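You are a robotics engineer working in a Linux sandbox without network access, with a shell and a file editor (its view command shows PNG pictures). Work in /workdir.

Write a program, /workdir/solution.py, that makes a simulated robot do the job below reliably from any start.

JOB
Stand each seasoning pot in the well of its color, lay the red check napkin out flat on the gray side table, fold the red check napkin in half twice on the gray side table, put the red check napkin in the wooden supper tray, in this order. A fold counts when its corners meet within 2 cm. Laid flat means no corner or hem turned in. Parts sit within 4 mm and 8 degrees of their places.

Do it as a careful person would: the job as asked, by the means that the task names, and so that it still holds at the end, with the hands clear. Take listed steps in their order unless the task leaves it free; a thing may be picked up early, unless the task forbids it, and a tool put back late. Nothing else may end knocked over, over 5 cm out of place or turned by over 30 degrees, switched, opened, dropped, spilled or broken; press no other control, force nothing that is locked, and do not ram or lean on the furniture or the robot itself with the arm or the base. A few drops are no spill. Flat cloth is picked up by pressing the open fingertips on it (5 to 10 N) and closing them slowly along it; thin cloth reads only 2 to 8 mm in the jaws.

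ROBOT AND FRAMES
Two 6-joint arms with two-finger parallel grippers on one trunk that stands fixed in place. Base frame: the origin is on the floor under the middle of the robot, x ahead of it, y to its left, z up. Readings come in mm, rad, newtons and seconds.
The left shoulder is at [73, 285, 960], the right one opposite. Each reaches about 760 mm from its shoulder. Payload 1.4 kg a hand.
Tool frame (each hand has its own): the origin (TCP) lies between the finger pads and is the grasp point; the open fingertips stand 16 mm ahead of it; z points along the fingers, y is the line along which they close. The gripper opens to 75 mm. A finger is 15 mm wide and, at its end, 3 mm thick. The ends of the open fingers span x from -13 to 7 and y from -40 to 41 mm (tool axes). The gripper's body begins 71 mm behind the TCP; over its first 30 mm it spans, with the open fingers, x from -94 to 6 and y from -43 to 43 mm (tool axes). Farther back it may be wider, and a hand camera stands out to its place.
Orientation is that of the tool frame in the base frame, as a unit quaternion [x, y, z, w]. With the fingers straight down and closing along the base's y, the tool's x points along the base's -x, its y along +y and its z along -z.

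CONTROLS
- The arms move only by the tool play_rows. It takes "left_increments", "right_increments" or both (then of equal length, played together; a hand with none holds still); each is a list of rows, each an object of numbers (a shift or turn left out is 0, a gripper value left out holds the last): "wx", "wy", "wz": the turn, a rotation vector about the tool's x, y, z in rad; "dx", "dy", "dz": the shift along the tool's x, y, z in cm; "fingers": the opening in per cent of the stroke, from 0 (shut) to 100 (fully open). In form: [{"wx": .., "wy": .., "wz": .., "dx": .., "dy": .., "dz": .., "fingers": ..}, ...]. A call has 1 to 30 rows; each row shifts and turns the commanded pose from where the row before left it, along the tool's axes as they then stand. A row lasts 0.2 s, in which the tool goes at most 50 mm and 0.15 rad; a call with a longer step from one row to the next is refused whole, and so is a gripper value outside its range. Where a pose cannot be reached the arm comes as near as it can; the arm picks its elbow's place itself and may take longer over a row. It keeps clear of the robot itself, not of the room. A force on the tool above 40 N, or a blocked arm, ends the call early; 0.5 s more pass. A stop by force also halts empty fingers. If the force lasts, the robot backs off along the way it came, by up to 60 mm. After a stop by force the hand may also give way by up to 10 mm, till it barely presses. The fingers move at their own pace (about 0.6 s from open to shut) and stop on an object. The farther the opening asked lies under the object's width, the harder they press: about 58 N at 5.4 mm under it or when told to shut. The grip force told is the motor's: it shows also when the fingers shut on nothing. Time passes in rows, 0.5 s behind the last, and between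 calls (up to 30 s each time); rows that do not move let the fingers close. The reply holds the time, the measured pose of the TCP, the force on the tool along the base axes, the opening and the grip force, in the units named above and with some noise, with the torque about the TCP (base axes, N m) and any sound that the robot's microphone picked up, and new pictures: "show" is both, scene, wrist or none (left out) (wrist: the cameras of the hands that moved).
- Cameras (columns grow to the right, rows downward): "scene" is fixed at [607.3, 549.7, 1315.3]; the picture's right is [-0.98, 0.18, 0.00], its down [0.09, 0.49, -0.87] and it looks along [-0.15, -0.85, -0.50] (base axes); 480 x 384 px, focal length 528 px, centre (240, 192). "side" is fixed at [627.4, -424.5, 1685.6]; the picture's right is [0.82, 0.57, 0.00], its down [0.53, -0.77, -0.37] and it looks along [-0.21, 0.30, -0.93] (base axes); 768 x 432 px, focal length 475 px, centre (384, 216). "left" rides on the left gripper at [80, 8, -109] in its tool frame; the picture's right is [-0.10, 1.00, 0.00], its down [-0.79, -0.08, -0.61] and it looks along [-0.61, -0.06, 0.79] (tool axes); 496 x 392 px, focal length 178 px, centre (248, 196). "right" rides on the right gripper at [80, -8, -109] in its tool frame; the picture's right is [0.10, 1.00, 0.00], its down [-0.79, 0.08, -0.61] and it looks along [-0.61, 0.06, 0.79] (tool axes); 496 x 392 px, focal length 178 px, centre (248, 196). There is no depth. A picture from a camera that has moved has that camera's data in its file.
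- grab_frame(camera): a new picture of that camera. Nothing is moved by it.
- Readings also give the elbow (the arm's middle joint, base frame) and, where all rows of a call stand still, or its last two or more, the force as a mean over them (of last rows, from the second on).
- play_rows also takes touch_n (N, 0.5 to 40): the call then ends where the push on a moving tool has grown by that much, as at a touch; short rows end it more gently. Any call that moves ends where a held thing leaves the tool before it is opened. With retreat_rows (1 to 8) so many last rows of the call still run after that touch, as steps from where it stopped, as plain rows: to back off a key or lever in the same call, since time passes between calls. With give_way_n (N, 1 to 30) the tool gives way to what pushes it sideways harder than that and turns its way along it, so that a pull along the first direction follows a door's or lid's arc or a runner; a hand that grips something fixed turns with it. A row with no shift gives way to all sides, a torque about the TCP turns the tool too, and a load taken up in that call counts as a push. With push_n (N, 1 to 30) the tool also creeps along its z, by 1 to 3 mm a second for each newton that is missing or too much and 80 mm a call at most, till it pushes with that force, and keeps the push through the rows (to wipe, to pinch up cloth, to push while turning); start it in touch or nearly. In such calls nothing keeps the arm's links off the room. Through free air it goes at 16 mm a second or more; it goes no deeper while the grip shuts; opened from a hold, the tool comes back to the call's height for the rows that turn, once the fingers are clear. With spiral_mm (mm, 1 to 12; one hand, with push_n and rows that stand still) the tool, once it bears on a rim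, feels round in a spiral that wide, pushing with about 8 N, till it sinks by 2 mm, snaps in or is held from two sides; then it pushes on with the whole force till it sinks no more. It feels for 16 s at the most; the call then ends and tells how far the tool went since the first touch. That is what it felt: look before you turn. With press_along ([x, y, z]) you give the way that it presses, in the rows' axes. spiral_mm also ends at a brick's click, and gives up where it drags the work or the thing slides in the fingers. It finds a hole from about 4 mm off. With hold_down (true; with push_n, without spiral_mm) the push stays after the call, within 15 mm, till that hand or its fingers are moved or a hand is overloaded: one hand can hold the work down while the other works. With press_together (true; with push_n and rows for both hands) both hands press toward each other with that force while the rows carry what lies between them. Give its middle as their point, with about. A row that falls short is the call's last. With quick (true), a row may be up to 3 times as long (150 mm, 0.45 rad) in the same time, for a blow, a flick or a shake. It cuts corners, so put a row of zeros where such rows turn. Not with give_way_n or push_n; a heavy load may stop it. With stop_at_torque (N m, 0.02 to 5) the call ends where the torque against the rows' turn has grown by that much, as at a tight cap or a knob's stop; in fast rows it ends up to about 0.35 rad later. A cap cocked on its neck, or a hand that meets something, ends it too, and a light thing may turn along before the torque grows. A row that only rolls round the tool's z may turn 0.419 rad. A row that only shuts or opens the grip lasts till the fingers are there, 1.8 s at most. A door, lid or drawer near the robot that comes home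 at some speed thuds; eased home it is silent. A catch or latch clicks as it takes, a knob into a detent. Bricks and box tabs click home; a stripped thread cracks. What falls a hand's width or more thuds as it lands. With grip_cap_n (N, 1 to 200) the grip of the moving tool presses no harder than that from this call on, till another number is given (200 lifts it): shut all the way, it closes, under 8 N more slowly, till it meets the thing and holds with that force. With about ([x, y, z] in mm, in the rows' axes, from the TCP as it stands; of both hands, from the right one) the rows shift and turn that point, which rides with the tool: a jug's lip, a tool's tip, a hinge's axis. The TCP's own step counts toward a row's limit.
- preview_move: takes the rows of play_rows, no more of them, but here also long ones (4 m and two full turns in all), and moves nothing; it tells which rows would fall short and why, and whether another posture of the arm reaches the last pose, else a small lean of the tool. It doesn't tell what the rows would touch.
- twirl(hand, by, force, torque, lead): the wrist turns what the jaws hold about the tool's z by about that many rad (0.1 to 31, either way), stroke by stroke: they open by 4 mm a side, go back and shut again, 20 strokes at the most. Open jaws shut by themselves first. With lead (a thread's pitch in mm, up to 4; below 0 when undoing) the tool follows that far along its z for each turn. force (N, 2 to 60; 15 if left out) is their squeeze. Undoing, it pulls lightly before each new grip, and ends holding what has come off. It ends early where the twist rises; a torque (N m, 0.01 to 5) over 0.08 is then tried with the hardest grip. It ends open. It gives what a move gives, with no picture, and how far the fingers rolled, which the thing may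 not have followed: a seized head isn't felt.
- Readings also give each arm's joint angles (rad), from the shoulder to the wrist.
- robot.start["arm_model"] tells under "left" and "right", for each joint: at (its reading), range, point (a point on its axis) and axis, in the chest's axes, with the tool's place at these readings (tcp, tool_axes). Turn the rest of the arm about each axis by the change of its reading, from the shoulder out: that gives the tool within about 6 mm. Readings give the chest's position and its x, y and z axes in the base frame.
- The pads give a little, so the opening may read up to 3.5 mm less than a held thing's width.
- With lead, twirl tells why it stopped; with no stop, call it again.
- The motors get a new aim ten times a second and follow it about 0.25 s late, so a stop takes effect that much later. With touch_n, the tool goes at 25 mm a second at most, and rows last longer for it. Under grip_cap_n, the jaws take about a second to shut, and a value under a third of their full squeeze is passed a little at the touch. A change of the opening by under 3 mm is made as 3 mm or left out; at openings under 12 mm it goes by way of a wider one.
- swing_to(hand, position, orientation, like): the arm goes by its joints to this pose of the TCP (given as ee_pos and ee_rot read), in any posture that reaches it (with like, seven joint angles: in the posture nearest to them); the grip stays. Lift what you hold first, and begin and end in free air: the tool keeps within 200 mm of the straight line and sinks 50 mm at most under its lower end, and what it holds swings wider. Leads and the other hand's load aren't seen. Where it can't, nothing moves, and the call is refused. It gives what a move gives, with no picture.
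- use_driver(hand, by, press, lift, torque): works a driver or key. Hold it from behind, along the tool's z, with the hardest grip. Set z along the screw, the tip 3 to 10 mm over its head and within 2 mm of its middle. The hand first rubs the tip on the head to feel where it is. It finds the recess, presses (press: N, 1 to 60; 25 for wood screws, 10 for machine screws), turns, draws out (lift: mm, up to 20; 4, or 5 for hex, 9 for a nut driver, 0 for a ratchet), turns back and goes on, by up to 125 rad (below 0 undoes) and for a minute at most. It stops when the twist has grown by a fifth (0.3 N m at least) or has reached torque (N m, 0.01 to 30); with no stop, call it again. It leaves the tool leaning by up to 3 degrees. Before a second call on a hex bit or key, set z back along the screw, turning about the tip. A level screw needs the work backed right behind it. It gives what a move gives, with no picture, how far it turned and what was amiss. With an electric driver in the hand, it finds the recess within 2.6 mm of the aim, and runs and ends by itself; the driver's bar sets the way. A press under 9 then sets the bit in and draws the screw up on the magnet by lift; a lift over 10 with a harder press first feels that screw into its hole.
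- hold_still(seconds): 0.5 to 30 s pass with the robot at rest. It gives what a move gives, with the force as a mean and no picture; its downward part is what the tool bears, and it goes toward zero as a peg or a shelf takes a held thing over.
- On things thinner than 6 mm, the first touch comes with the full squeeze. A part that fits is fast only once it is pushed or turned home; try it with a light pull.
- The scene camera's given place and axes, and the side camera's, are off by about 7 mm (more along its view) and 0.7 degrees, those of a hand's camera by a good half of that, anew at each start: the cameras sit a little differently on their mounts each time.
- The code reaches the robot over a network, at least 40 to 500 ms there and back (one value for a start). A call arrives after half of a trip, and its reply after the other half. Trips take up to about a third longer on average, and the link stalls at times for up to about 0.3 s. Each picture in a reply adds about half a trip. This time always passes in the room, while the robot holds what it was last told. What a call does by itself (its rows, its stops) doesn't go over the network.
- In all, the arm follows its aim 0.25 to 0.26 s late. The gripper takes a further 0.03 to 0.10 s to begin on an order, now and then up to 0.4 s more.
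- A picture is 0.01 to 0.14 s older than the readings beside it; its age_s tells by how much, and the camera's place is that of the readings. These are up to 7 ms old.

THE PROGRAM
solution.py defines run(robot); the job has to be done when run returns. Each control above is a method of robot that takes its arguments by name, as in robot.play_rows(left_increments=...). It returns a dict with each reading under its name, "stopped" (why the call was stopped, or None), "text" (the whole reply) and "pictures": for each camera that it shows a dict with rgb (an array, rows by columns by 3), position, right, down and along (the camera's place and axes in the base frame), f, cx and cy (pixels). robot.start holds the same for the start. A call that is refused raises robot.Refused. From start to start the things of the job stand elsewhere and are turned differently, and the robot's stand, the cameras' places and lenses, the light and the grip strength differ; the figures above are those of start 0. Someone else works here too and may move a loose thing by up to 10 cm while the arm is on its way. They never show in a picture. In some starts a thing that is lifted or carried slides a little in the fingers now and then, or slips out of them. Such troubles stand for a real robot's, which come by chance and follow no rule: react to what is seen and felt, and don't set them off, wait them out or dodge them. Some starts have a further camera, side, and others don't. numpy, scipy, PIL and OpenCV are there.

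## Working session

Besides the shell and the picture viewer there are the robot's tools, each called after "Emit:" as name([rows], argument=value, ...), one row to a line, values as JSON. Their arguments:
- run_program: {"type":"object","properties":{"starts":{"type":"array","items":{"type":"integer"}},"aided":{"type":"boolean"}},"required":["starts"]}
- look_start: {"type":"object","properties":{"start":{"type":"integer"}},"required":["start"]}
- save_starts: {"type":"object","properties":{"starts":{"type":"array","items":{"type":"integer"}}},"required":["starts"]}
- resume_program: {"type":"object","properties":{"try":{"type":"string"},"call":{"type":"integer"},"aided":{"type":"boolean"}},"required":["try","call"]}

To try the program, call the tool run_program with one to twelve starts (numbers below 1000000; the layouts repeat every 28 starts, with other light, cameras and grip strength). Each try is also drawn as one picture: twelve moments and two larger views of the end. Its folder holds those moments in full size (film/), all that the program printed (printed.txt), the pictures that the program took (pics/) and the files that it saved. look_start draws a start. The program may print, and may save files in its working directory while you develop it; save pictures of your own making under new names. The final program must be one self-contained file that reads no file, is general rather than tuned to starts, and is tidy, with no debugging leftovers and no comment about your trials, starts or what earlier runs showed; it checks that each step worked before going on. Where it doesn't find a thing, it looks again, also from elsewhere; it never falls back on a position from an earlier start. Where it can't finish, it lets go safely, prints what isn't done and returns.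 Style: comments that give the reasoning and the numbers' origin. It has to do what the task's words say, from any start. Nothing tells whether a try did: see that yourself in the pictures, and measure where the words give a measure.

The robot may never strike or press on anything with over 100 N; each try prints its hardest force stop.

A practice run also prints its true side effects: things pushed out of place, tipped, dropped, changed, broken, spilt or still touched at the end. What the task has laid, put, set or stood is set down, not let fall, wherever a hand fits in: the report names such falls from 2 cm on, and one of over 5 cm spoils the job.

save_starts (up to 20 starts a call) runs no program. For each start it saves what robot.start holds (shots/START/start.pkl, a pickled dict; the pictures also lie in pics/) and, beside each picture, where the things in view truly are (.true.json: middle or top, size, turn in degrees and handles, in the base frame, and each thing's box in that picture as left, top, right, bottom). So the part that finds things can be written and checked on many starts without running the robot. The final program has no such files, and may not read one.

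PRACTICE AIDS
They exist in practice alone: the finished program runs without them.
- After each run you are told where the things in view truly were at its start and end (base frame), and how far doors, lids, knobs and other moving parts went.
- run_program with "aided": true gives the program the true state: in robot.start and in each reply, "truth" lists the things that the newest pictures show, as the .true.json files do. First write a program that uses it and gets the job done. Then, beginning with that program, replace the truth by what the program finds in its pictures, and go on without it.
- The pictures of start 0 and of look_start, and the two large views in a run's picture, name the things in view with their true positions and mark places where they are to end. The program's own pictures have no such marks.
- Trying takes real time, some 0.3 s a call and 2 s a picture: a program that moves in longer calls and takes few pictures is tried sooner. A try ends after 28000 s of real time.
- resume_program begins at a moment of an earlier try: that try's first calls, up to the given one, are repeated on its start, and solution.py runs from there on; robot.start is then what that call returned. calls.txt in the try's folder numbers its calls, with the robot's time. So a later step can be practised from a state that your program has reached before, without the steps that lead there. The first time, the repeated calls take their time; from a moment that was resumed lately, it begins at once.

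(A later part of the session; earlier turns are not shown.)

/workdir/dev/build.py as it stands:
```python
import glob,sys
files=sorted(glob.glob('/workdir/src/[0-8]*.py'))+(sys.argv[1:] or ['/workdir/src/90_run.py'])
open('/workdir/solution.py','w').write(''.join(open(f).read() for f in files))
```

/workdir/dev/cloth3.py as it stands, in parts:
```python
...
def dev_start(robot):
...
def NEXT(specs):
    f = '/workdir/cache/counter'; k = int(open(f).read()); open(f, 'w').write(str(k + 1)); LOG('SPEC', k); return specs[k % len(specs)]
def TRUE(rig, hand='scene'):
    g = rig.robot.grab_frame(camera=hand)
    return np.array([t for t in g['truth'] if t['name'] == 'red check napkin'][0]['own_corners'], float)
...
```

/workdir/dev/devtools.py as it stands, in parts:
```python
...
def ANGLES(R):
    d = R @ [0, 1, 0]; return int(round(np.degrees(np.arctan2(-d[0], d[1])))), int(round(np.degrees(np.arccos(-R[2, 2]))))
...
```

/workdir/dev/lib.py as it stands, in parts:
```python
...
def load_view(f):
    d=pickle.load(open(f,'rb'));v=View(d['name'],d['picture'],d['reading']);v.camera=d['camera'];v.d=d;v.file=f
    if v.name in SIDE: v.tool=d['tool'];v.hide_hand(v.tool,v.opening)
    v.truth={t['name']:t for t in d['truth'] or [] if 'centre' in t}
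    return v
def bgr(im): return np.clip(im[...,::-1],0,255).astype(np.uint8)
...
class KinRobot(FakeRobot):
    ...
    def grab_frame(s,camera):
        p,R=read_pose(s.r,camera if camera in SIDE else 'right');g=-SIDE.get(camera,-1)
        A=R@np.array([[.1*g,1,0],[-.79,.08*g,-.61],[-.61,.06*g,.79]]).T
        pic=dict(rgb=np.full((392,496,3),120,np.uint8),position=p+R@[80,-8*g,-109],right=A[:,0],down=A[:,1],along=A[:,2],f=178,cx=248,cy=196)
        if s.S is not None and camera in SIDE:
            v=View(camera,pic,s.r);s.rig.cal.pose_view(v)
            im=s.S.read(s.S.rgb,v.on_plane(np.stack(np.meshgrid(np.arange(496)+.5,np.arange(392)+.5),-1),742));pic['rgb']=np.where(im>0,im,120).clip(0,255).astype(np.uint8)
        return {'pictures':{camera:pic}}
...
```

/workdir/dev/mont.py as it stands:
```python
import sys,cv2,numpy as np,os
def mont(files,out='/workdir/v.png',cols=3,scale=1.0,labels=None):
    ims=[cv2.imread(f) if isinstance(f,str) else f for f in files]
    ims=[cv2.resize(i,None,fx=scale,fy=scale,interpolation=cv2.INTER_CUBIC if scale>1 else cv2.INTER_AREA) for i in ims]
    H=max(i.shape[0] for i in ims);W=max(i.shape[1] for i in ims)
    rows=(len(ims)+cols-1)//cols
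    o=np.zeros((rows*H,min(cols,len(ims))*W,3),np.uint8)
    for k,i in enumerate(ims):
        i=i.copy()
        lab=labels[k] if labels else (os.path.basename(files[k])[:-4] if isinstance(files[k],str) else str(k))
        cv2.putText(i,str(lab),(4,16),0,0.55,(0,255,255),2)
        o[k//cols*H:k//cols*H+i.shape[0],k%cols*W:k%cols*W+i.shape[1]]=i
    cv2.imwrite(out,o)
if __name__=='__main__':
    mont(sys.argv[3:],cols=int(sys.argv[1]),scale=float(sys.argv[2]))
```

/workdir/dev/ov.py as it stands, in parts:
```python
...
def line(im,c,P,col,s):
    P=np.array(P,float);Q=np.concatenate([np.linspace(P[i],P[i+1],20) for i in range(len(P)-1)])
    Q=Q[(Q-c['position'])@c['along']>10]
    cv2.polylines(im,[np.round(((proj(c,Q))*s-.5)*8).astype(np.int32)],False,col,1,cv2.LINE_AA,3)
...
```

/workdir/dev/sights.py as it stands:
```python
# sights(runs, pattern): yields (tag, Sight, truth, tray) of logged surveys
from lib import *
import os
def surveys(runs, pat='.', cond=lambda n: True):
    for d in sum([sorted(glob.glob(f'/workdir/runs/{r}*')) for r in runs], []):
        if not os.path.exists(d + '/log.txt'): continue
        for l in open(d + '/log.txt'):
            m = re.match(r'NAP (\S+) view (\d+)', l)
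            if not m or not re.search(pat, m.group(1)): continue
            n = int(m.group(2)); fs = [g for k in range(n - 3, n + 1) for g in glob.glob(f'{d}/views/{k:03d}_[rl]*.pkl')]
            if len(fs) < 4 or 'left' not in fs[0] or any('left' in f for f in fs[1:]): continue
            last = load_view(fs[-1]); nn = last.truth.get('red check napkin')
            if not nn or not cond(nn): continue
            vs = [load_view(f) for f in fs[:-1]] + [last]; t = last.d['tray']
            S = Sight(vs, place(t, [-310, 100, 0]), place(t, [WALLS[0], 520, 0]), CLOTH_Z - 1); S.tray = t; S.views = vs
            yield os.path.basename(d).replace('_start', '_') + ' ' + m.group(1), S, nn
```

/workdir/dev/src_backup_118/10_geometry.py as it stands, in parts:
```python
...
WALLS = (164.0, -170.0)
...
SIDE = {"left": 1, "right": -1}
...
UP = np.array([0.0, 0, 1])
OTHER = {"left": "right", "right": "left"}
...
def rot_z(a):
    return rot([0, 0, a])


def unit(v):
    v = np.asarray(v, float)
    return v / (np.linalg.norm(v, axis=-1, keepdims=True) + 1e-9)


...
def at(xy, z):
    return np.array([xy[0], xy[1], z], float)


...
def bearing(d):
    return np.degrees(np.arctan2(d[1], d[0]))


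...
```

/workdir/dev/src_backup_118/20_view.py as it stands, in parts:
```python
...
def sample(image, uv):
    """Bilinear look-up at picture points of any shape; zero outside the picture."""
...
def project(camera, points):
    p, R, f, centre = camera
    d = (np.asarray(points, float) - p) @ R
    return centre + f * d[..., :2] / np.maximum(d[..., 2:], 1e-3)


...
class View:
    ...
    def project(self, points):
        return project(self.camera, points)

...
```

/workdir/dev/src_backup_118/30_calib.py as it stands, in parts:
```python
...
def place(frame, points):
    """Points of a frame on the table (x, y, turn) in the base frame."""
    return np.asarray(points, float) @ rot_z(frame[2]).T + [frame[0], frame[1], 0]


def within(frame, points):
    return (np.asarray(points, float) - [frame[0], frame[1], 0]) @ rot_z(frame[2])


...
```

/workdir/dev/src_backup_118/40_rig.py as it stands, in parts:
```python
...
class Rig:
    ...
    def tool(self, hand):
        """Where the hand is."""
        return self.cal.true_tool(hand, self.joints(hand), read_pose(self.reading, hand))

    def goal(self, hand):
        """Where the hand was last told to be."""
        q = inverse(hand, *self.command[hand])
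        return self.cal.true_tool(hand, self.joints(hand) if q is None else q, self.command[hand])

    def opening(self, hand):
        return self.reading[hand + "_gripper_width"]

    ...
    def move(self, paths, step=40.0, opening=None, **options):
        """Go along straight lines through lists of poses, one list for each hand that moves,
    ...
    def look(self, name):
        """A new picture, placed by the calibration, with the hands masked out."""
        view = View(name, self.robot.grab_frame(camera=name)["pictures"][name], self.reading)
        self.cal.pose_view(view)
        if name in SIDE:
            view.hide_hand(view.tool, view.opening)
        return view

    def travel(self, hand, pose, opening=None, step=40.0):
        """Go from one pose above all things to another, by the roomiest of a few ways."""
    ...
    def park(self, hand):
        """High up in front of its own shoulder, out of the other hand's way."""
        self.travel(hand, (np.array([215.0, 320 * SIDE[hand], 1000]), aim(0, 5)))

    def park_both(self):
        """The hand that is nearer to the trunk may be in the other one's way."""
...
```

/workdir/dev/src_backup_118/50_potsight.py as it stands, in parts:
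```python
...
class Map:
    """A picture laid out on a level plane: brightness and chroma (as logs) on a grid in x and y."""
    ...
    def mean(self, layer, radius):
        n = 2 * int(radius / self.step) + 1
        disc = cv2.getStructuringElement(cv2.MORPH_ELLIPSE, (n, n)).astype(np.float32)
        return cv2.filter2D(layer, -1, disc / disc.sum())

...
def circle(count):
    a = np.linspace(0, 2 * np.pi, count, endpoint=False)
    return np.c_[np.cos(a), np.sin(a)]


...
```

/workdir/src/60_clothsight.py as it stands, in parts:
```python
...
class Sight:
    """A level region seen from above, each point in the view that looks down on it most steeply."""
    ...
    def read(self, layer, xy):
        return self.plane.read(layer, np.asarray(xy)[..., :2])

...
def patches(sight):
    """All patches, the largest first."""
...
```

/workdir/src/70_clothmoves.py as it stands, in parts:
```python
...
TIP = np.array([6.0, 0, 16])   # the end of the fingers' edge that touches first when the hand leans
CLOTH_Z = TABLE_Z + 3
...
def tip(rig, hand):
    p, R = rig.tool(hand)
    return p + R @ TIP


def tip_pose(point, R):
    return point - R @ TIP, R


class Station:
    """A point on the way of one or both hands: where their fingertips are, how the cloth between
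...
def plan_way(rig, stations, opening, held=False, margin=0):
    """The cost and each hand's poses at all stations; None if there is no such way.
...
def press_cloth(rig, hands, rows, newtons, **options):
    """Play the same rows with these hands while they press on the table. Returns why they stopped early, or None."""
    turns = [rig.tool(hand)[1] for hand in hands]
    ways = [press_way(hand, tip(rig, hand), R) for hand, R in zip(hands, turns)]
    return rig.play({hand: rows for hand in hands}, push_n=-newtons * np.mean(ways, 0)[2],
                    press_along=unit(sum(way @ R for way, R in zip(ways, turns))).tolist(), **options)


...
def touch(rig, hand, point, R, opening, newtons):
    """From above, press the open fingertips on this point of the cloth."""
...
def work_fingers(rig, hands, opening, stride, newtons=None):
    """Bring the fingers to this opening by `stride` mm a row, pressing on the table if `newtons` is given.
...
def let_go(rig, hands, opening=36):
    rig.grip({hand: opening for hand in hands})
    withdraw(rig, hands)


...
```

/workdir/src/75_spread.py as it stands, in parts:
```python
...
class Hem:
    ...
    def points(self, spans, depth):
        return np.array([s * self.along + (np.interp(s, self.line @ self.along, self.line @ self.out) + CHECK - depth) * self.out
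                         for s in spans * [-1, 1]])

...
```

View /workdir/v.png

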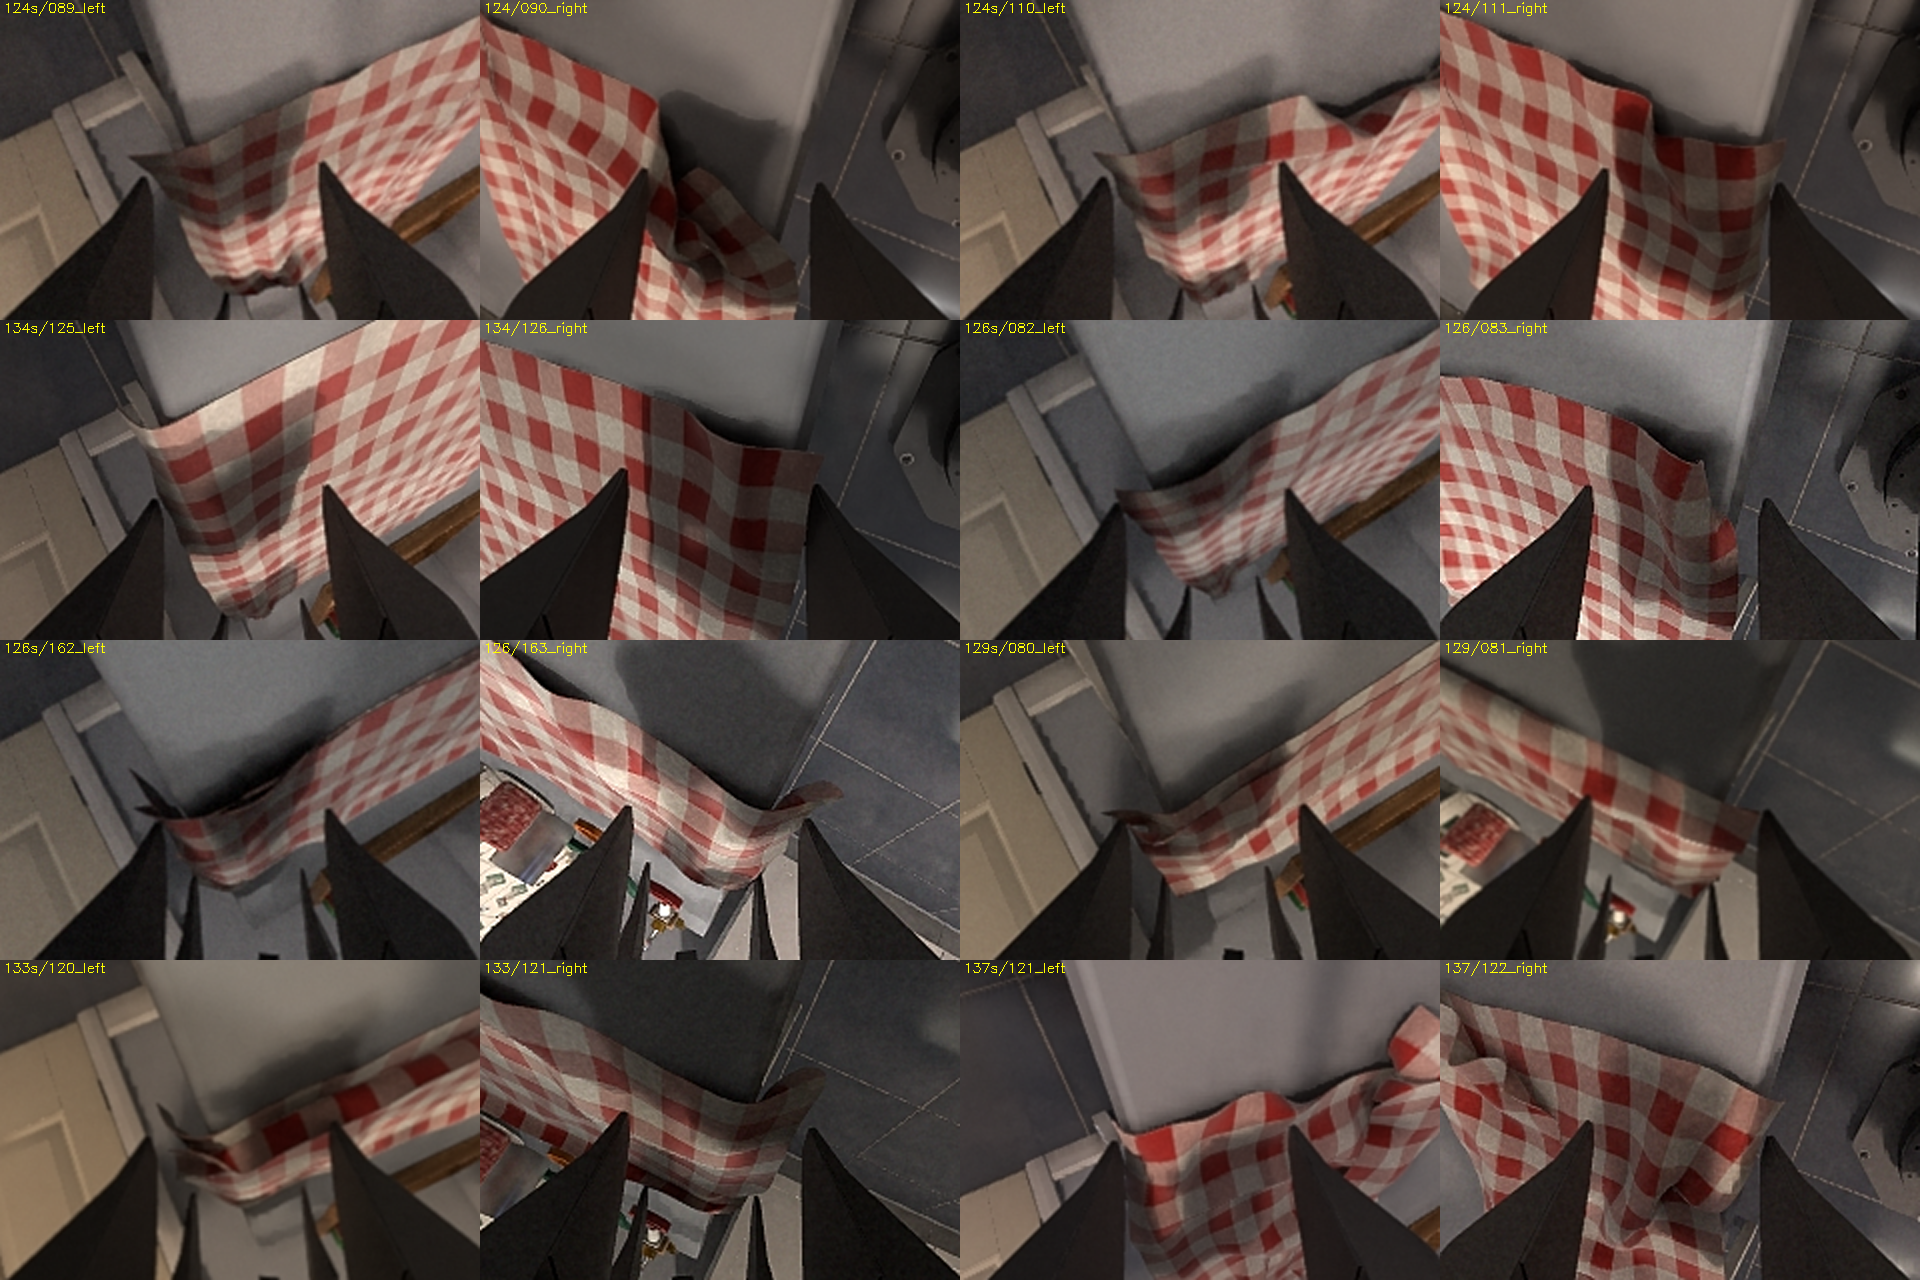

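```bash
cd /workdir; cat dev/lib.py | head -70; cat > dev/t63.py <<'E'
from lib import *
ims=[]
for f in ('runs/119_start134/views/126_right.pkl','runs/119_start124/views/111_right.pkl','runs/119_start137/views/121_left.pkl'):
    v=load_view('/workdir/'+f); t=v.d['tray']
    # picture of the plane x=-250
    y0=within(t,v.camera[0])[1]
    Y,Z=np.meshgrid(np.arange(y0-120,y0+120,.5),np.arange(760,690,-.25))
    Q=place(t,np.stack([0*Y-250,Y,Z],-1).reshape(-1,3)).reshape(Y.shape+(3,))
    im=bgr(np.clip(sample(v.image,v.project(Q))*1.6,0,255)).copy()
    for z in range(700,750,10): cv2.line(im,(0,(760-z)*4),(20,(760-z)*4),(0,255,255)); cv2.putText(im,str(z),(22,(760-z)*4+4),0,.35,(0,255,255))
    print(within(t,v.camera[0]))
    ims.append(im)
cv2.imwrite('/workdir/v.png',np.hstack(ims))
E
cd dev; python3 t63.py
```

```text
import glob,pickle,sys,json
sys.path.insert(0,'/workdir/dev')
for _f in sorted(glob.glob('/workdir/src/[0-8]*.py')): exec(compile(open(_f).read(),_f,'exec'))
np.set_printoptions(precision=2,suppress=True,linewidth=170)
from mont import mont
def truth_of(i):
    th={}
    for f in glob.glob(f'/workdir/shots/{i}/pics/*.true.json'):
        for t in json.load(open(f))['things']: th[t['name']+('_top' if 'top' in t else '')]=t
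    return th
def load_view(f):
    d=pickle.load(open(f,'rb'));v=View(d['name'],d['picture'],d['reading']);v.camera=d['camera'];v.d=d;v.file=f
    if v.name in SIDE: v.tool=d['tool'];v.hide_hand(v.tool,v.opening)
    v.truth={t['name']:t for t in d['truth'] or [] if 'centre' in t}
    return v
def bgr(im): return np.clip(im[...,::-1],0,255).astype(np.uint8)
def ortho(v,x0,x1,y0,y1,res=1.,z=742):
    X,Y=np.meshgrid(np.arange(x1,x0,-res),np.arange(y1,y0,-res),indexing='ij')
    im=bgr(sample(v.image,v.project(np.stack([X,Y,0*X+z],-1)))*1.3).copy()
    for x in range(int(x0)//50*50+50,int(x1),50):
        for y in range(int(y0)//50*50+50,int(y1),50): cv2.circle(im,(int((y1-y)/res),int((x1-x)/res)),1,(255,255,0),-1)
        cv2.putText(im,str(x),(0,int((x1-x)/res)),0,.35,(255,255,0))
    for y in range(int(y0)//50*50+50,int(y1),50): cv2.putText(im,str(y),(int((y1-y)/res)-10,im.shape[0]-3),0,.35,(255,255,0))
    n=v.truth.get('red check napkin')
    if n:
        for i,c in enumerate(n['own_corners']):
            c=v.on_plane(v.project(np.array(c,float)),z);cv2.putText(im,str(i),(int((y1-c[1])/res)+3,int((x1-c[0])/res)),0,.4,(0,255,0));cv2.circle(im,(int((y1-c[1])/res),int((x1-c[0])/res)),2,(0,255,0),-1)
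    return im
class FakeRobot:
    def __init__(s, fixed):
        s.start={'pictures':{n:None for n in fixed},'t':1}
        for h in SIDE:
            p,R=np.array([215.,320*SIDE[h],1000]),aim(0,5)
            s.start.update({h+'_ee_pos':p,h+'_ee_rot':Rotation.from_matrix(R).as_quat(),h+'_joint angles':np.insert(inverse(h,p,R),2,0),h+'_gripper_width':75.})
def fake_rig(start,tray=None):
    state,cov,fixed=pickle.load(open(f'/workdir/cache/{start}.pkl','rb'))
    rig=Rig(FakeRobot(fixed));rig.cal.state,rig.cal.cov=state,cov
    if tray is not None: rig.cal.state[:3]=tray
    rig.room=rig.cal.tray.copy();rig.pots={c:well_top(rig,c) for c in COLOURS};return rig
def LOG(*a): pass
class KinRobot(FakeRobot):
    """kinematic stand-in, to catch slips of the pen; pictures: a flat image warped from a Sight"""
    Refused=RuntimeError
    def __init__(s,fixed,S=None):
        super().__init__(fixed);s.r=dict(s.start,stopped=None,text='',t=0);s.S=S;s.n=0
        for h in SIDE: s.r[h+'_ft_force']=[0,0,0];s.r[h+'_moment']=[0,0,0]
    def play_rows(s,**k):
        s.r=dict(s.r);s.n+=1
        for h in SIDE:
            rows=k.get(h+'_increments')
            if not rows: continue
            assert 1<=len(rows)<=30
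            p,R=read_pose(s.r,h)
            for row in rows:
                d=np.array([10*row.get(a,0) for a in ('dx','dy','dz')]);w=[row.get(a,0) for a in ('wx','wy','wz')]
                assert np.linalg.norm(d)<=(150 if k.get("quick") else 50) and np.linalg.norm(w)<=.15,row
                json.dumps(row)
                p=p+R@d;R=R@rot(w)
                if 'fingers' in row: assert 0<=row['fingers']<=100;s.r[h+'_gripper_width']=max(row['fingers']*.75,1.5)
            q=inverse(h,p,R)
            s.r.update({h+'_ee_pos':p,h+'_ee_rot':Rotation.from_matrix(R).as_quat()})
            if q is not None: s.r[h+'_joint angles']=np.insert(q,2,0)
        return s.r
    def preview_move(s,**k):
        assert all(len(r)<=30 for r in k.values());json.dumps(k);return {'text':'every row is in reach'}
    def grab_frame(s,camera):
        p,R=read_pose(s.r,camera if camera in SIDE else 'right');g=-SIDE.get(camera,-1)
        A=R@np.array([[.1*g,1,0],[-.79,.08*g,-.61],[-.61,.06*g,.79]]).T
        pic=dict(rgb=np.full((392,496,3),120,np.uint8),position=p+R@[80,-8*g,-109],right=A[:,0],down=A[:,1],along=A[:,2],f=178,cx=248,cy=196)
        if s.S is not None and camera in SIDE:
[-283.25  150.98  846.62]
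[-281.01  122.01  852.85]
[-275.91  529.69  839.23]
```

View /workdir/v.png

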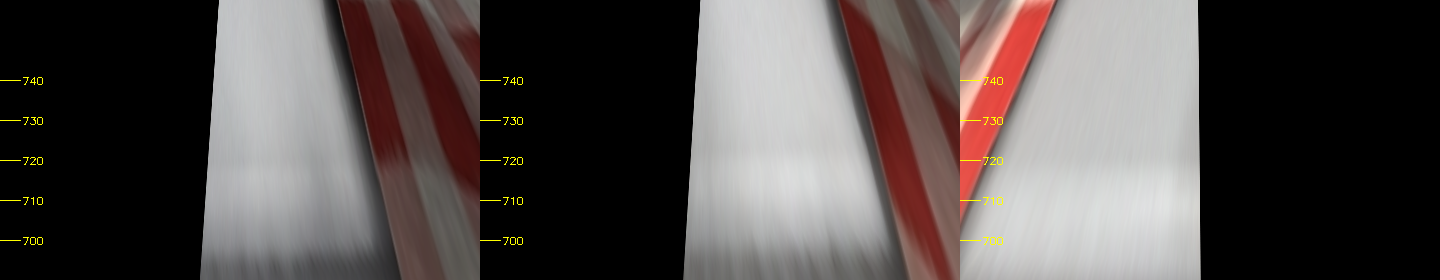

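```bash
cd /workdir/dev; cat > t64.py <<'E'
from lib import *
for s in list(range(124,135))+[137]:
    d=f'/workdir/runs/119_start{s}'; out=[]
    n=[int(m.group(1)) for l in open(d+'/log.txt') for m in [re.match(r'NAP op\d+ view (\d+)',l)] if m][1]
    for k in range(n-3,n+1):
        v=load_view(glob.glob(f'{d}/views/{k:03d}_*')[0]); t=v.d['tray']
        xs=np.arange(-275,-235,.25); r=[]
        for y in (150,250,350,450):
            Y,X=np.meshgrid(np.arange(y-30,y+30,2.),xs)
            Q=place(t,np.stack([X,Y,0*X+740],-1).reshape(-1,3)).reshape(X.shape+(3,)); uv=v.project(Q)
            if sample(v.free,uv).min()<.99: r.append('   -  '); continue
            g=np.median(sample(v.image,uv)[...,1],1); gr=np.abs(g[8:]-g[:-8]); r.append('%6.1f'%xs[4+gr.argmax()])
        out.append(v.name[0]+'%5d'%within(t,v.camera[0])[0]+' '.join(r))
    T=[x for x in v.d['truth'] if x['name']=='wooden supper tray' and 'centre' in x]
    print(s,'bias',(t[:2]-T[0]['centre'][:2]).round(1) if T else None, np.degrees(t[2]).round(2),' | '.join(out[:3]))
E
python3 t64.py
```

```text
124 bias [ 4.  -4.5] -0.47 l -191   -      -      -      -   | r -267-257.8 -257.8 -258.0 -258.5 | r -185   -      -      -      -  
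125 bias [ 3.5 -3.8] -0.16 l -183   -      -      -      -   | r -262-258.5 -259.2 -259.5 -260.2 | r -210   -      -      -      -  
126 bias [ 1.4 -1.6] 0.24 l -222   -      -      -      -   | r -263-256.2 -256.2 -255.2 -255.5 | r -183   -      -      -      -  
127 bias [ 4.6 -4.5] -0.21 l -216   -      -      -      -   | r -257-259.2 -245.5 -262.0 -272.8 | r -204   -      -      -      -  
128 bias [ 1.  -3.5] -0.52 l -221   -      -      -      -   | r -292-257.8 -257.2 -257.5 -259.8 | r -241   -      -      -      -  
129 bias [ 5.4 -1.9] 0.21 l -186   -      -      -      -   | r -292-260.2 -256.8 -256.5 -256.2 | r -210   -      -      -      -  
130 bias None 0.18 l -258   -      -      -      -   | r -262-257.8 -258.2 -257.5 -257.8 | r -182   -      -      -      -  
131 bias [ 2.3 -0.6] 0.3 l -214   -      -      -      -   | r -262-259.5 -259.5 -258.8 -258.8 | r -210   -      -      -      -  
132 bias [ 3.4 -0.2] 0.18 l -180   -      -      -      -   | r -264-256.8 -259.5 -255.8 -255.2 | r -181   -      -      -      -  
133 bias None 0.12 l -211   -      -      -      -   | r -259-258.0 -258.5 -258.0 -258.0 | r -176   -      -      -      -  
134 bias [ 3. -3.] -0.19 l -192   -      -      -      -   | r -253-258.2 -258.0 -257.8 -257.8 | r -200   -      -      -      -  
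137 bias [ 4.1 -4.4] -0.33 l -254   -   -259.0    -      -   | r -265-262.5 -263.2 -262.8 -263.2 | r -213   -      -      -      -  
```

```bash
cd /workdir; cp -r src dev/src_backup_119; cat > dev/e54.py <<'E'
CAL_RUN = None
def DEBUG_SYM(rig, tag): pass
def trial(rig, which, kind, opening, depth, newtons, tilt, s):
    c = TRUE(rig) + [3, -2, 0]; D = np.linalg.norm(c[:, None] - c[None], axis=2) + 999 * np.eye(4)
    i = c[:, 0].argmin() if which == 0 else c[:, 0].argmax(); j = D[i].argmin(); rest = [k for k in range(4) if k not in (i, j)]
    corner = (c[i] + c[j]) / 2; along = unit(at(c[rest].mean(0) - corner, 0))
    g = rig.robot.grab_frame(camera='scene'); centre = np.array([t for t in g['truth'] if t['name'] == 'red check napkin'][0]['centre']) + [3, -2, 0]
    inw = np.cross(UP, along); inw *= np.sign(inw @ (centre - corner))
    p = at(corner + s * along + (depth - (opening / 2 if kind == 'edge' else 0)) * inw, CLOTH_Z)
    frame = rot_z(np.radians(bearing(along if kind == 'edge' else inw)))
    plans = [(plan_way(rig, [Station({h: p}, frame, 100, {h: 60 * UP})], opening), h) for h in SIDE]
    plan, hand = min([x for x in plans if x[0]], key=lambda x: x[0][0]); R = plan[1][0][hand][1]
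    rig.park(OTHER[hand]); rig.travel(hand, tip_pose(p + 60 * UP, R), opening=opening)
    touch(rig, hand, p, R, opening, newtons)
    if tilt:
        turn = np.radians(tilt) * np.cross(UP, inw) @ rig.tool(hand)[1]
        press_cloth(rig, [hand], [dict(zip(("wx", "wy", "wz"), turn / 2))] * 2 + [{}] * 2, newtons, about=TIP.tolist())
    t = np.degrees(np.arcsin(rig.tool(hand)[1][2, 1])) * np.sign(rig.tool(hand)[1][:, 1] @ -inw)
    work_fingers(rig, [hand], 0, 8, newtons)
    c1 = TRUE(rig); w0 = rig.opening(hand); R = rig.goal(hand)[1]; q = at(tip(rig, hand), CLOTH_Z)
    rig.move({hand: [tip_pose(q + 55 * UP + 25 * inw, R)]}, step=10); c2 = TRUE(rig)
    print(which, kind, opening, depth, newtons, tilt, s, hand, ANGLES(R), 'tilt', round(t, 1), 'w', w0, rig.opening(hand), 'z', c2[[i, j], 2] - 740, 'gap', round(D[i, j]), np.linalg.norm(c1[i] - c1[j]).round(), np.linalg.norm(c2[i] - c2[j]).round())
    rig.look(hand)
    rig.move({hand: [tip_pose(q + 4 * UP - 8 * inw, R)]}, step=10); let_go(rig, [hand], 30); rig.park(hand)
def run(robot):
    rig = dev_start(robot); rig.park_both()
    for spec in NEXT(SPECS):
        try: trial(rig, *spec)
        except Exception as e: print(spec, repr(e))
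SPECS = [[(0, 'par', 20, 18, 3, 0, 40), (1, 'par', 28, 18, 3, 0, 40), (0, 'edge', 40, 30, 4, 4, 45), (1, 'edge', 40, 30, 4, 0, 45), (0, 'par', 44, 6, 3, 0, 50), (1, 'edge', 40, 30, 4, 7, 40)],
         [(0, 'edge', 40, 30, 4, 0, 40), (1, 'edge', 40, 30, 4, 4, 40), (0, 'par', 24, 25, 2, 0, 45), (1, 'par', 16, 15, 3, 0, 45), (0, 'edge', 30, 18, 3, 3, 50), (1, 'edge', 30, 18, 3, 3, 50)]]
E
echo 0 > cache/counter; python3 dev/build.py dev/devtools.py dev/cloth3.py dev/e54.py
```

```text
(no output)
```

Emit:
resume_program(try="083_start108", call=370, aided=true)

```text
start 108: the program ran to its end; ended at 774 s after 113 calls; force stops 0; side effects: none; picture: runs/120_start108/film.png
truly, at the start (base frame, mm): white seasoning pot middle [388.0, -359.0, 768.0], turned -174.0 degrees; black seasoning pot middle [417.0, -159.0, 768.0], turned 23.0 degrees; red seasoning pot middle [397.0, -442.0, 768.0], turned -106.0 degrees; green seasoning pot middle [351.0, -240.0, 768.0], turned 18.0 degrees; red check napkin middle [528.0, 26.0, 759.0], its own corners [[471.0, 19.0, 745.0], [530.0, -49.0, 741.0], [580.0, -23.0, 745.0], [505.0, 168.0, 742.0]], 23% lying open; gray side table top [535.0, 115.0, 740.0], turned -90.0 degrees; wooden supper tray top [607.0, -330.0, 745.0], turned -90.0 degrees; wooden supper tray middle [580.0, -330.0, 752.0], turned -90.0 degrees; piston ring middle [470.0, 220.0, 744.0], turned -90.0 degrees; hand wheel middle [397.0, 335.0, 747.0], turned -90.0 degrees; roll of ground lamb middle [560.0, 217.0, 777.0], turned -90.0 degrees; piston middle [475.0, 305.0, 757.0], turned -90.0 degrees; small ceramic coaster middle [560.0, 217.0, 743.0], turned 0.0 degrees; stuffer barrel middle [560.0, 299.0, 782.0], turned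 -90.0 degrees; stuffing nozzle middle [400.0, 432.0, 750.0], turned 0.0 degrees
truly, at the end (base frame, mm): white seasoning pot middle [469.0, -249.0, 774.0], turned 171.0 degrees; black seasoning pot middle [469.0, -302.0, 774.0], turned 23.0 degrees; red seasoning pot middle [470.0, -356.0, 774.0], turned -31.0 degrees; green seasoning pot middle [470.0, -411.0, 774.0], turned 18.0 degrees; red check napkin middle [524.0, -31.0, 743.0], its own corners [[377.0, -90.0, 741.0], [670.0, -93.0, 741.0], [655.0, -121.0, 741.0], [408.0, -78.0, 743.0]], 51% lying open; gray side table top [535.0, 115.0, 740.0], turned -90.0 degrees; wooden supper tray top [607.0, -330.0, 745.0], turned -90.0 degrees; hand wheel middle [397.0, 335.0, 747.0], turned -90.0 degrees; stuffing nozzle middle [400.0, 432.0, 750.0], turned 0.0 degrees; piston middle [475.0, 305.0, 757.0], turned -90.0 degrees; spindle middle [405.0, 540.0, 784.0], turned 0.0 degrees; piston ring middle [470.0, 220.0, 744.0], turned -90.0 degrees; spindle holder middle [405.0, 540.0, 755.0], turned -90.0 degrees; stuffer barrel middle [560.0, 299.0, 782.0], turned -90.0 degrees; stuffer base middle [523.0, 435.0, 820.0], turned -90.0 degrees; brass nut middle [383.0, 607.0, 747.0], turned 0.0 degrees
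0 par 20 18 3 0 40 right (91, 12) tilt 0.1 w 0.0 0.0 z [5. 1.] gap 6 6.0 6.0
1 par 28 18 3 0 40 right (61, 38) tilt -0.1 w 0.0 0.0 z [1. 1.] gap 7 10.0 7.0
0 edge 40 30 4 4 45 left (0, 13) tilt 3.5 w 1.9 1.9 z [76.  1.] gap 5 37.0 91.0
1 edge 40 30 4 0 45 right (2, 38) tilt -0.0 w 1.7 1.7 z [ 1. 55.] gap 24 23.0 62.0
0 par 44 6 3 0 50 right (92, 12) tilt -0.1 w 8.4 8.4 z [ 1. 18.] gap 14 20.0 57.0
1 edge 40 30 4 7 40 right (-3, 40) tilt 7.1 w 0.0 0.0 z [1. 1.] gap 30 33.0 33.0
```

```bash
cd /workdir/dev; cat > t65.py <<'E'
# cache Sights of logged surveys
from sights import *
import sys
out=[]
for tag,S,n in surveys(sys.argv[2:], cond=lambda n:(n.get('lies_open') or 0)>0.86 or 0.44<(n.get('lies_open') or 0)<0.56 or (0.22<(n.get('lies_open') or 0)<0.3 and np.ptp(np.array(n['own_corners'])[:,:2],axis=0).max()<70)):
    c=np.array(n['own_corners'],float); D=np.sort(np.linalg.norm(c[:,None]-c[None],axis=2)[np.triu_indices(4,1)])
    if 0.44<n['lies_open']<0.56 and D[1]>60: continue
    fs=[v.file for v in S.views]
    out.append((tag,fs,n,S.tray)); 
pickle.dump(out,open(sys.argv[1],'wb')); print(len(out))
E
(python3 t65.py /workdir/cache/s119.pkl 119 &  python3 t65.py /workdir/cache/sold.pkl 08 09 10 11[0-8]; wait) ; cat t62.py
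```

```text
78
139
from sights import *
ims=[];lab=[]
for tag,S,nn in surveys(sys.argv[1].split(','),'op',lambda n:(n.get('lies_open') or 0)>.93):
    p=S.patches[0]; c=np.array(nn['own_corners'],float); sides=np.linalg.norm(c-np.roll(c,1,0),axis=1)
    middle,half=p.frame(0)[0],9.5
    bad=[(k,round(s)) for k,(out,along) in enumerate(zip(STEPS,np.roll(STEPS,1,0))) for s in np.linspace(-half,half,CHECKS) if not p.shows(S,middle+half*out+s*along,out)]
    where=[within(S.tray,at(p.around(middle+half*STEPS[k]+s*np.roll(STEPS,1,0)[k])[0],0))[:2].round().astype(int).tolist() for k,s in bad]
    f=lies_flat(S)
    print(tag,nn['lies_open'],nn['top_z'],int(sides.min()),'FLAT' if f else '    ',len(p.nodes),[int(p.steps_across(s)) for s in STEPS[:2]],len(bad),where[:3])
    if not f and sides.min()>274: ims.append(cv2.resize(bgr(S.rgb*1.1).transpose(0,1,2)[::-1,::-1],None,fx=1,fy=1));lab.append(tag[4:])
mont(ims[:18],cols=6,labels=lab[:18])
```

```bash
cd /workdir/dev; cat > t66.py <<'E'
from lib import *
def load(kind):
    out=[]
    for tag,fs,n,t in pickle.load(open('/workdir/cache/sold.pkl','rb'))+pickle.load(open('/workdir/cache/s119.pkl','rb')):
        o=n['lies_open']; k='flat' if o>.8 else 'strip' if o>.4 else 'square'
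        if k!=kind: continue
        vs=[load_view(f) for f in fs[1:]]
        S=Sight(vs,place(t,[-310,100,0]),place(t,[WALLS[0],540,0]),CLOTH_Z-1); S.tray=t; S.parts=[]; S.views=None
        out.append((tag,S,n))
    return out
if __name__=='__main__':
    for kind in sys.argv[1:]:
        d=load(kind); pickle.dump([(a,{k:v for k,v in S.__dict__.items() if k not in('patches','plane')}|{'plane':{k:v for k,v in S.plane.__dict__.items() if k!='view'}},n) for a,S,n in d],open(f'/workdir/cache/{kind}.pkl','wb')); print(kind,len(d))
E
grep -n "class Map" -A32 ../src/50_potsight.py; (python3 t66.py strip square & python3 t66.py flat; wait)
```

```text
10:class Map:
11-    """A picture laid out on a level plane: brightness and chroma (as logs) on a grid in x and y."""
12-
13-    def __init__(self, view, low, high, z, step):
14-        self.low, self.step, self.view, self.z = np.array(low[:2], float), step, view, z
15-        self.xy = np.stack(np.meshgrid(np.arange(low[0], high[0], step), np.arange(low[1], high[1], step),
16-                                       indexing="ij"), -1)
17-        uv = view.project(np.concatenate([self.xy, np.full(self.xy.shape[:2] + (1,), z)], -1))
18-        self.rgb = sample(view.image, uv)
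19-        self.seen = (sample(view.free, uv) > 0.99).astype(np.float32)
20-        gray = np.median(view.image[view.free > 0].mean(1))
21-        self.features = np.dstack([np.log(np.maximum(self.rgb.mean(2), 1) / gray), *chroma(self.rgb)])
22-
23-    def read(self, layer, xy):
24-        return sample(layer, ((xy - self.low) / self.step + 0.5)[..., ::-1])
25-
26-    def mean(self, layer, radius):
27-        n = 2 * int(radius / self.step) + 1
28-        disc = cv2.getStructuringElement(cv2.MORPH_ELLIPSE, (n, n)).astype(np.float32)
29-        return cv2.filter2D(layer, -1, disc / disc.sum())
30-
31-    def lean(self, xy):
32-        """How far the line of sight to these points goes sideways for each mm that it rises."""
33-        return (self.view.camera[0][:2] - xy) / (self.view.camera[0][2] - self.z)
34-
35-    def open_sides(self, xy, out):
36-        """Which directions from a cap at xy show the background; the others show the pot's body."""
37-        lean = self.lean(xy)
38-        return (lean @ out.T < 0.08 + 0.25 * np.linalg.norm(lean, axis=-1, keepdims=True)).astype(np.float32)
39-
40-    def dome(self, xy, out):
41-        """The points, counted from xy, where the outline of a cap there has these normals."""
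42-        lean = self.lean(xy)[..., None, :] * CAP_RISE
flat 96
strip 109
square 12
```

```bash
cd /workdir/dev; cat > cached.py <<'E'
from lib import *
def cached(kind):
    for tag,d,n in pickle.load(open(f'/workdir/cache/{kind}.pkl','rb')):
        S=Sight.__new__(Sight); S.__dict__.update(d); P=Map.__new__(Map); P.__dict__.update(d['plane']); S.plane=P; S.patches=patches(S)
        yield tag,S,n
def crop(S,n,half,scale=2):
    c=S.points.mean(0); X,Y=np.meshgrid(np.arange(c[0]+half,c[0]-half,-1.5/scale),np.arange(c[1]+half,c[1]-half,-1.5/scale),indexing='ij')
    im=bgr(S.read(S.rgb,np.stack([X,Y],-1))*200/np.percentile(S.rgb[...,0][S.cloth>0],95)).copy()
    m=(S.read(S.cloth,np.stack([X,Y],-1))>.5).astype(np.uint8); im[cv2.morphologyEx(m,cv2.MORPH_GRADIENT,np.ones((2,2),np.uint8))>0]=(255,120,0)
    px=lambda p:(int((c[1]+half-p[1])*scale/1.5),int((c[0]+half-p[0])*scale/1.5))
    for p,_ in (S.patches[0].nodes.values() if S.patches else []): cv2.circle(im,px(p),1,(0,0,0),-1)
    for p in n['own_corners']: cv2.circle(im,px(np.add(p,[3,-2,0])),2,(0,255,0),-1)
    return im
def gaps(n):
    c=np.array(n['own_corners'],float); return np.sort(np.linalg.norm(c[:,None]-c[None],axis=2)[np.triu_indices(4,1)])
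E
cat > t67.py <<'E'
from cached import *
ims=[];lab=[]
for tag,S,n in cached('square'): ims.append(crop(S,n,120,2));lab.append(f'{tag} {gaps(n)[5]:.0f}')
mont(ims,cols=6,labels=lab)
E
python3 t67.py
```

```text
(no output)
```

View /workdir/v.png

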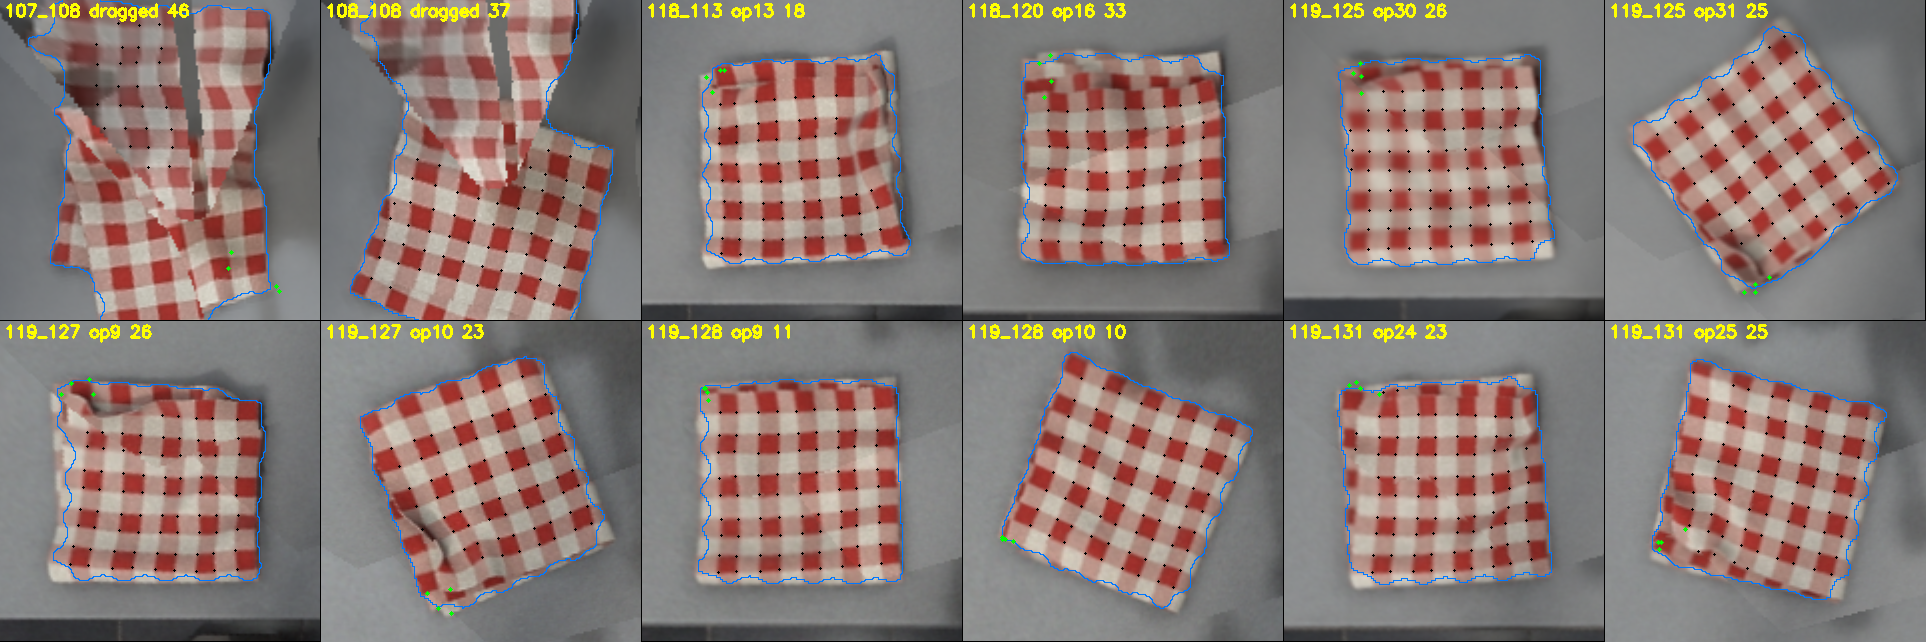

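```bash
cd /workdir/dev; cat > t67.py <<'E'
from cached import *
ims=[];lab=[]
for tag,S,n in cached('strip'):
    if np.ptp(S.points[:,1])>250 and np.ptp(S.points[:,0])<200:
        im=crop(S,n,170,1.6); h=im.shape[0]; ims.append(im[int(h*.22):int(h*.78)]);lab.append(f'{tag} {gaps(n)[:2].round()}')
print(len(ims)); mont(ims[-30:],cols=5,labels=lab[-30:])
E
python3 t67.py
```

```text
19
```

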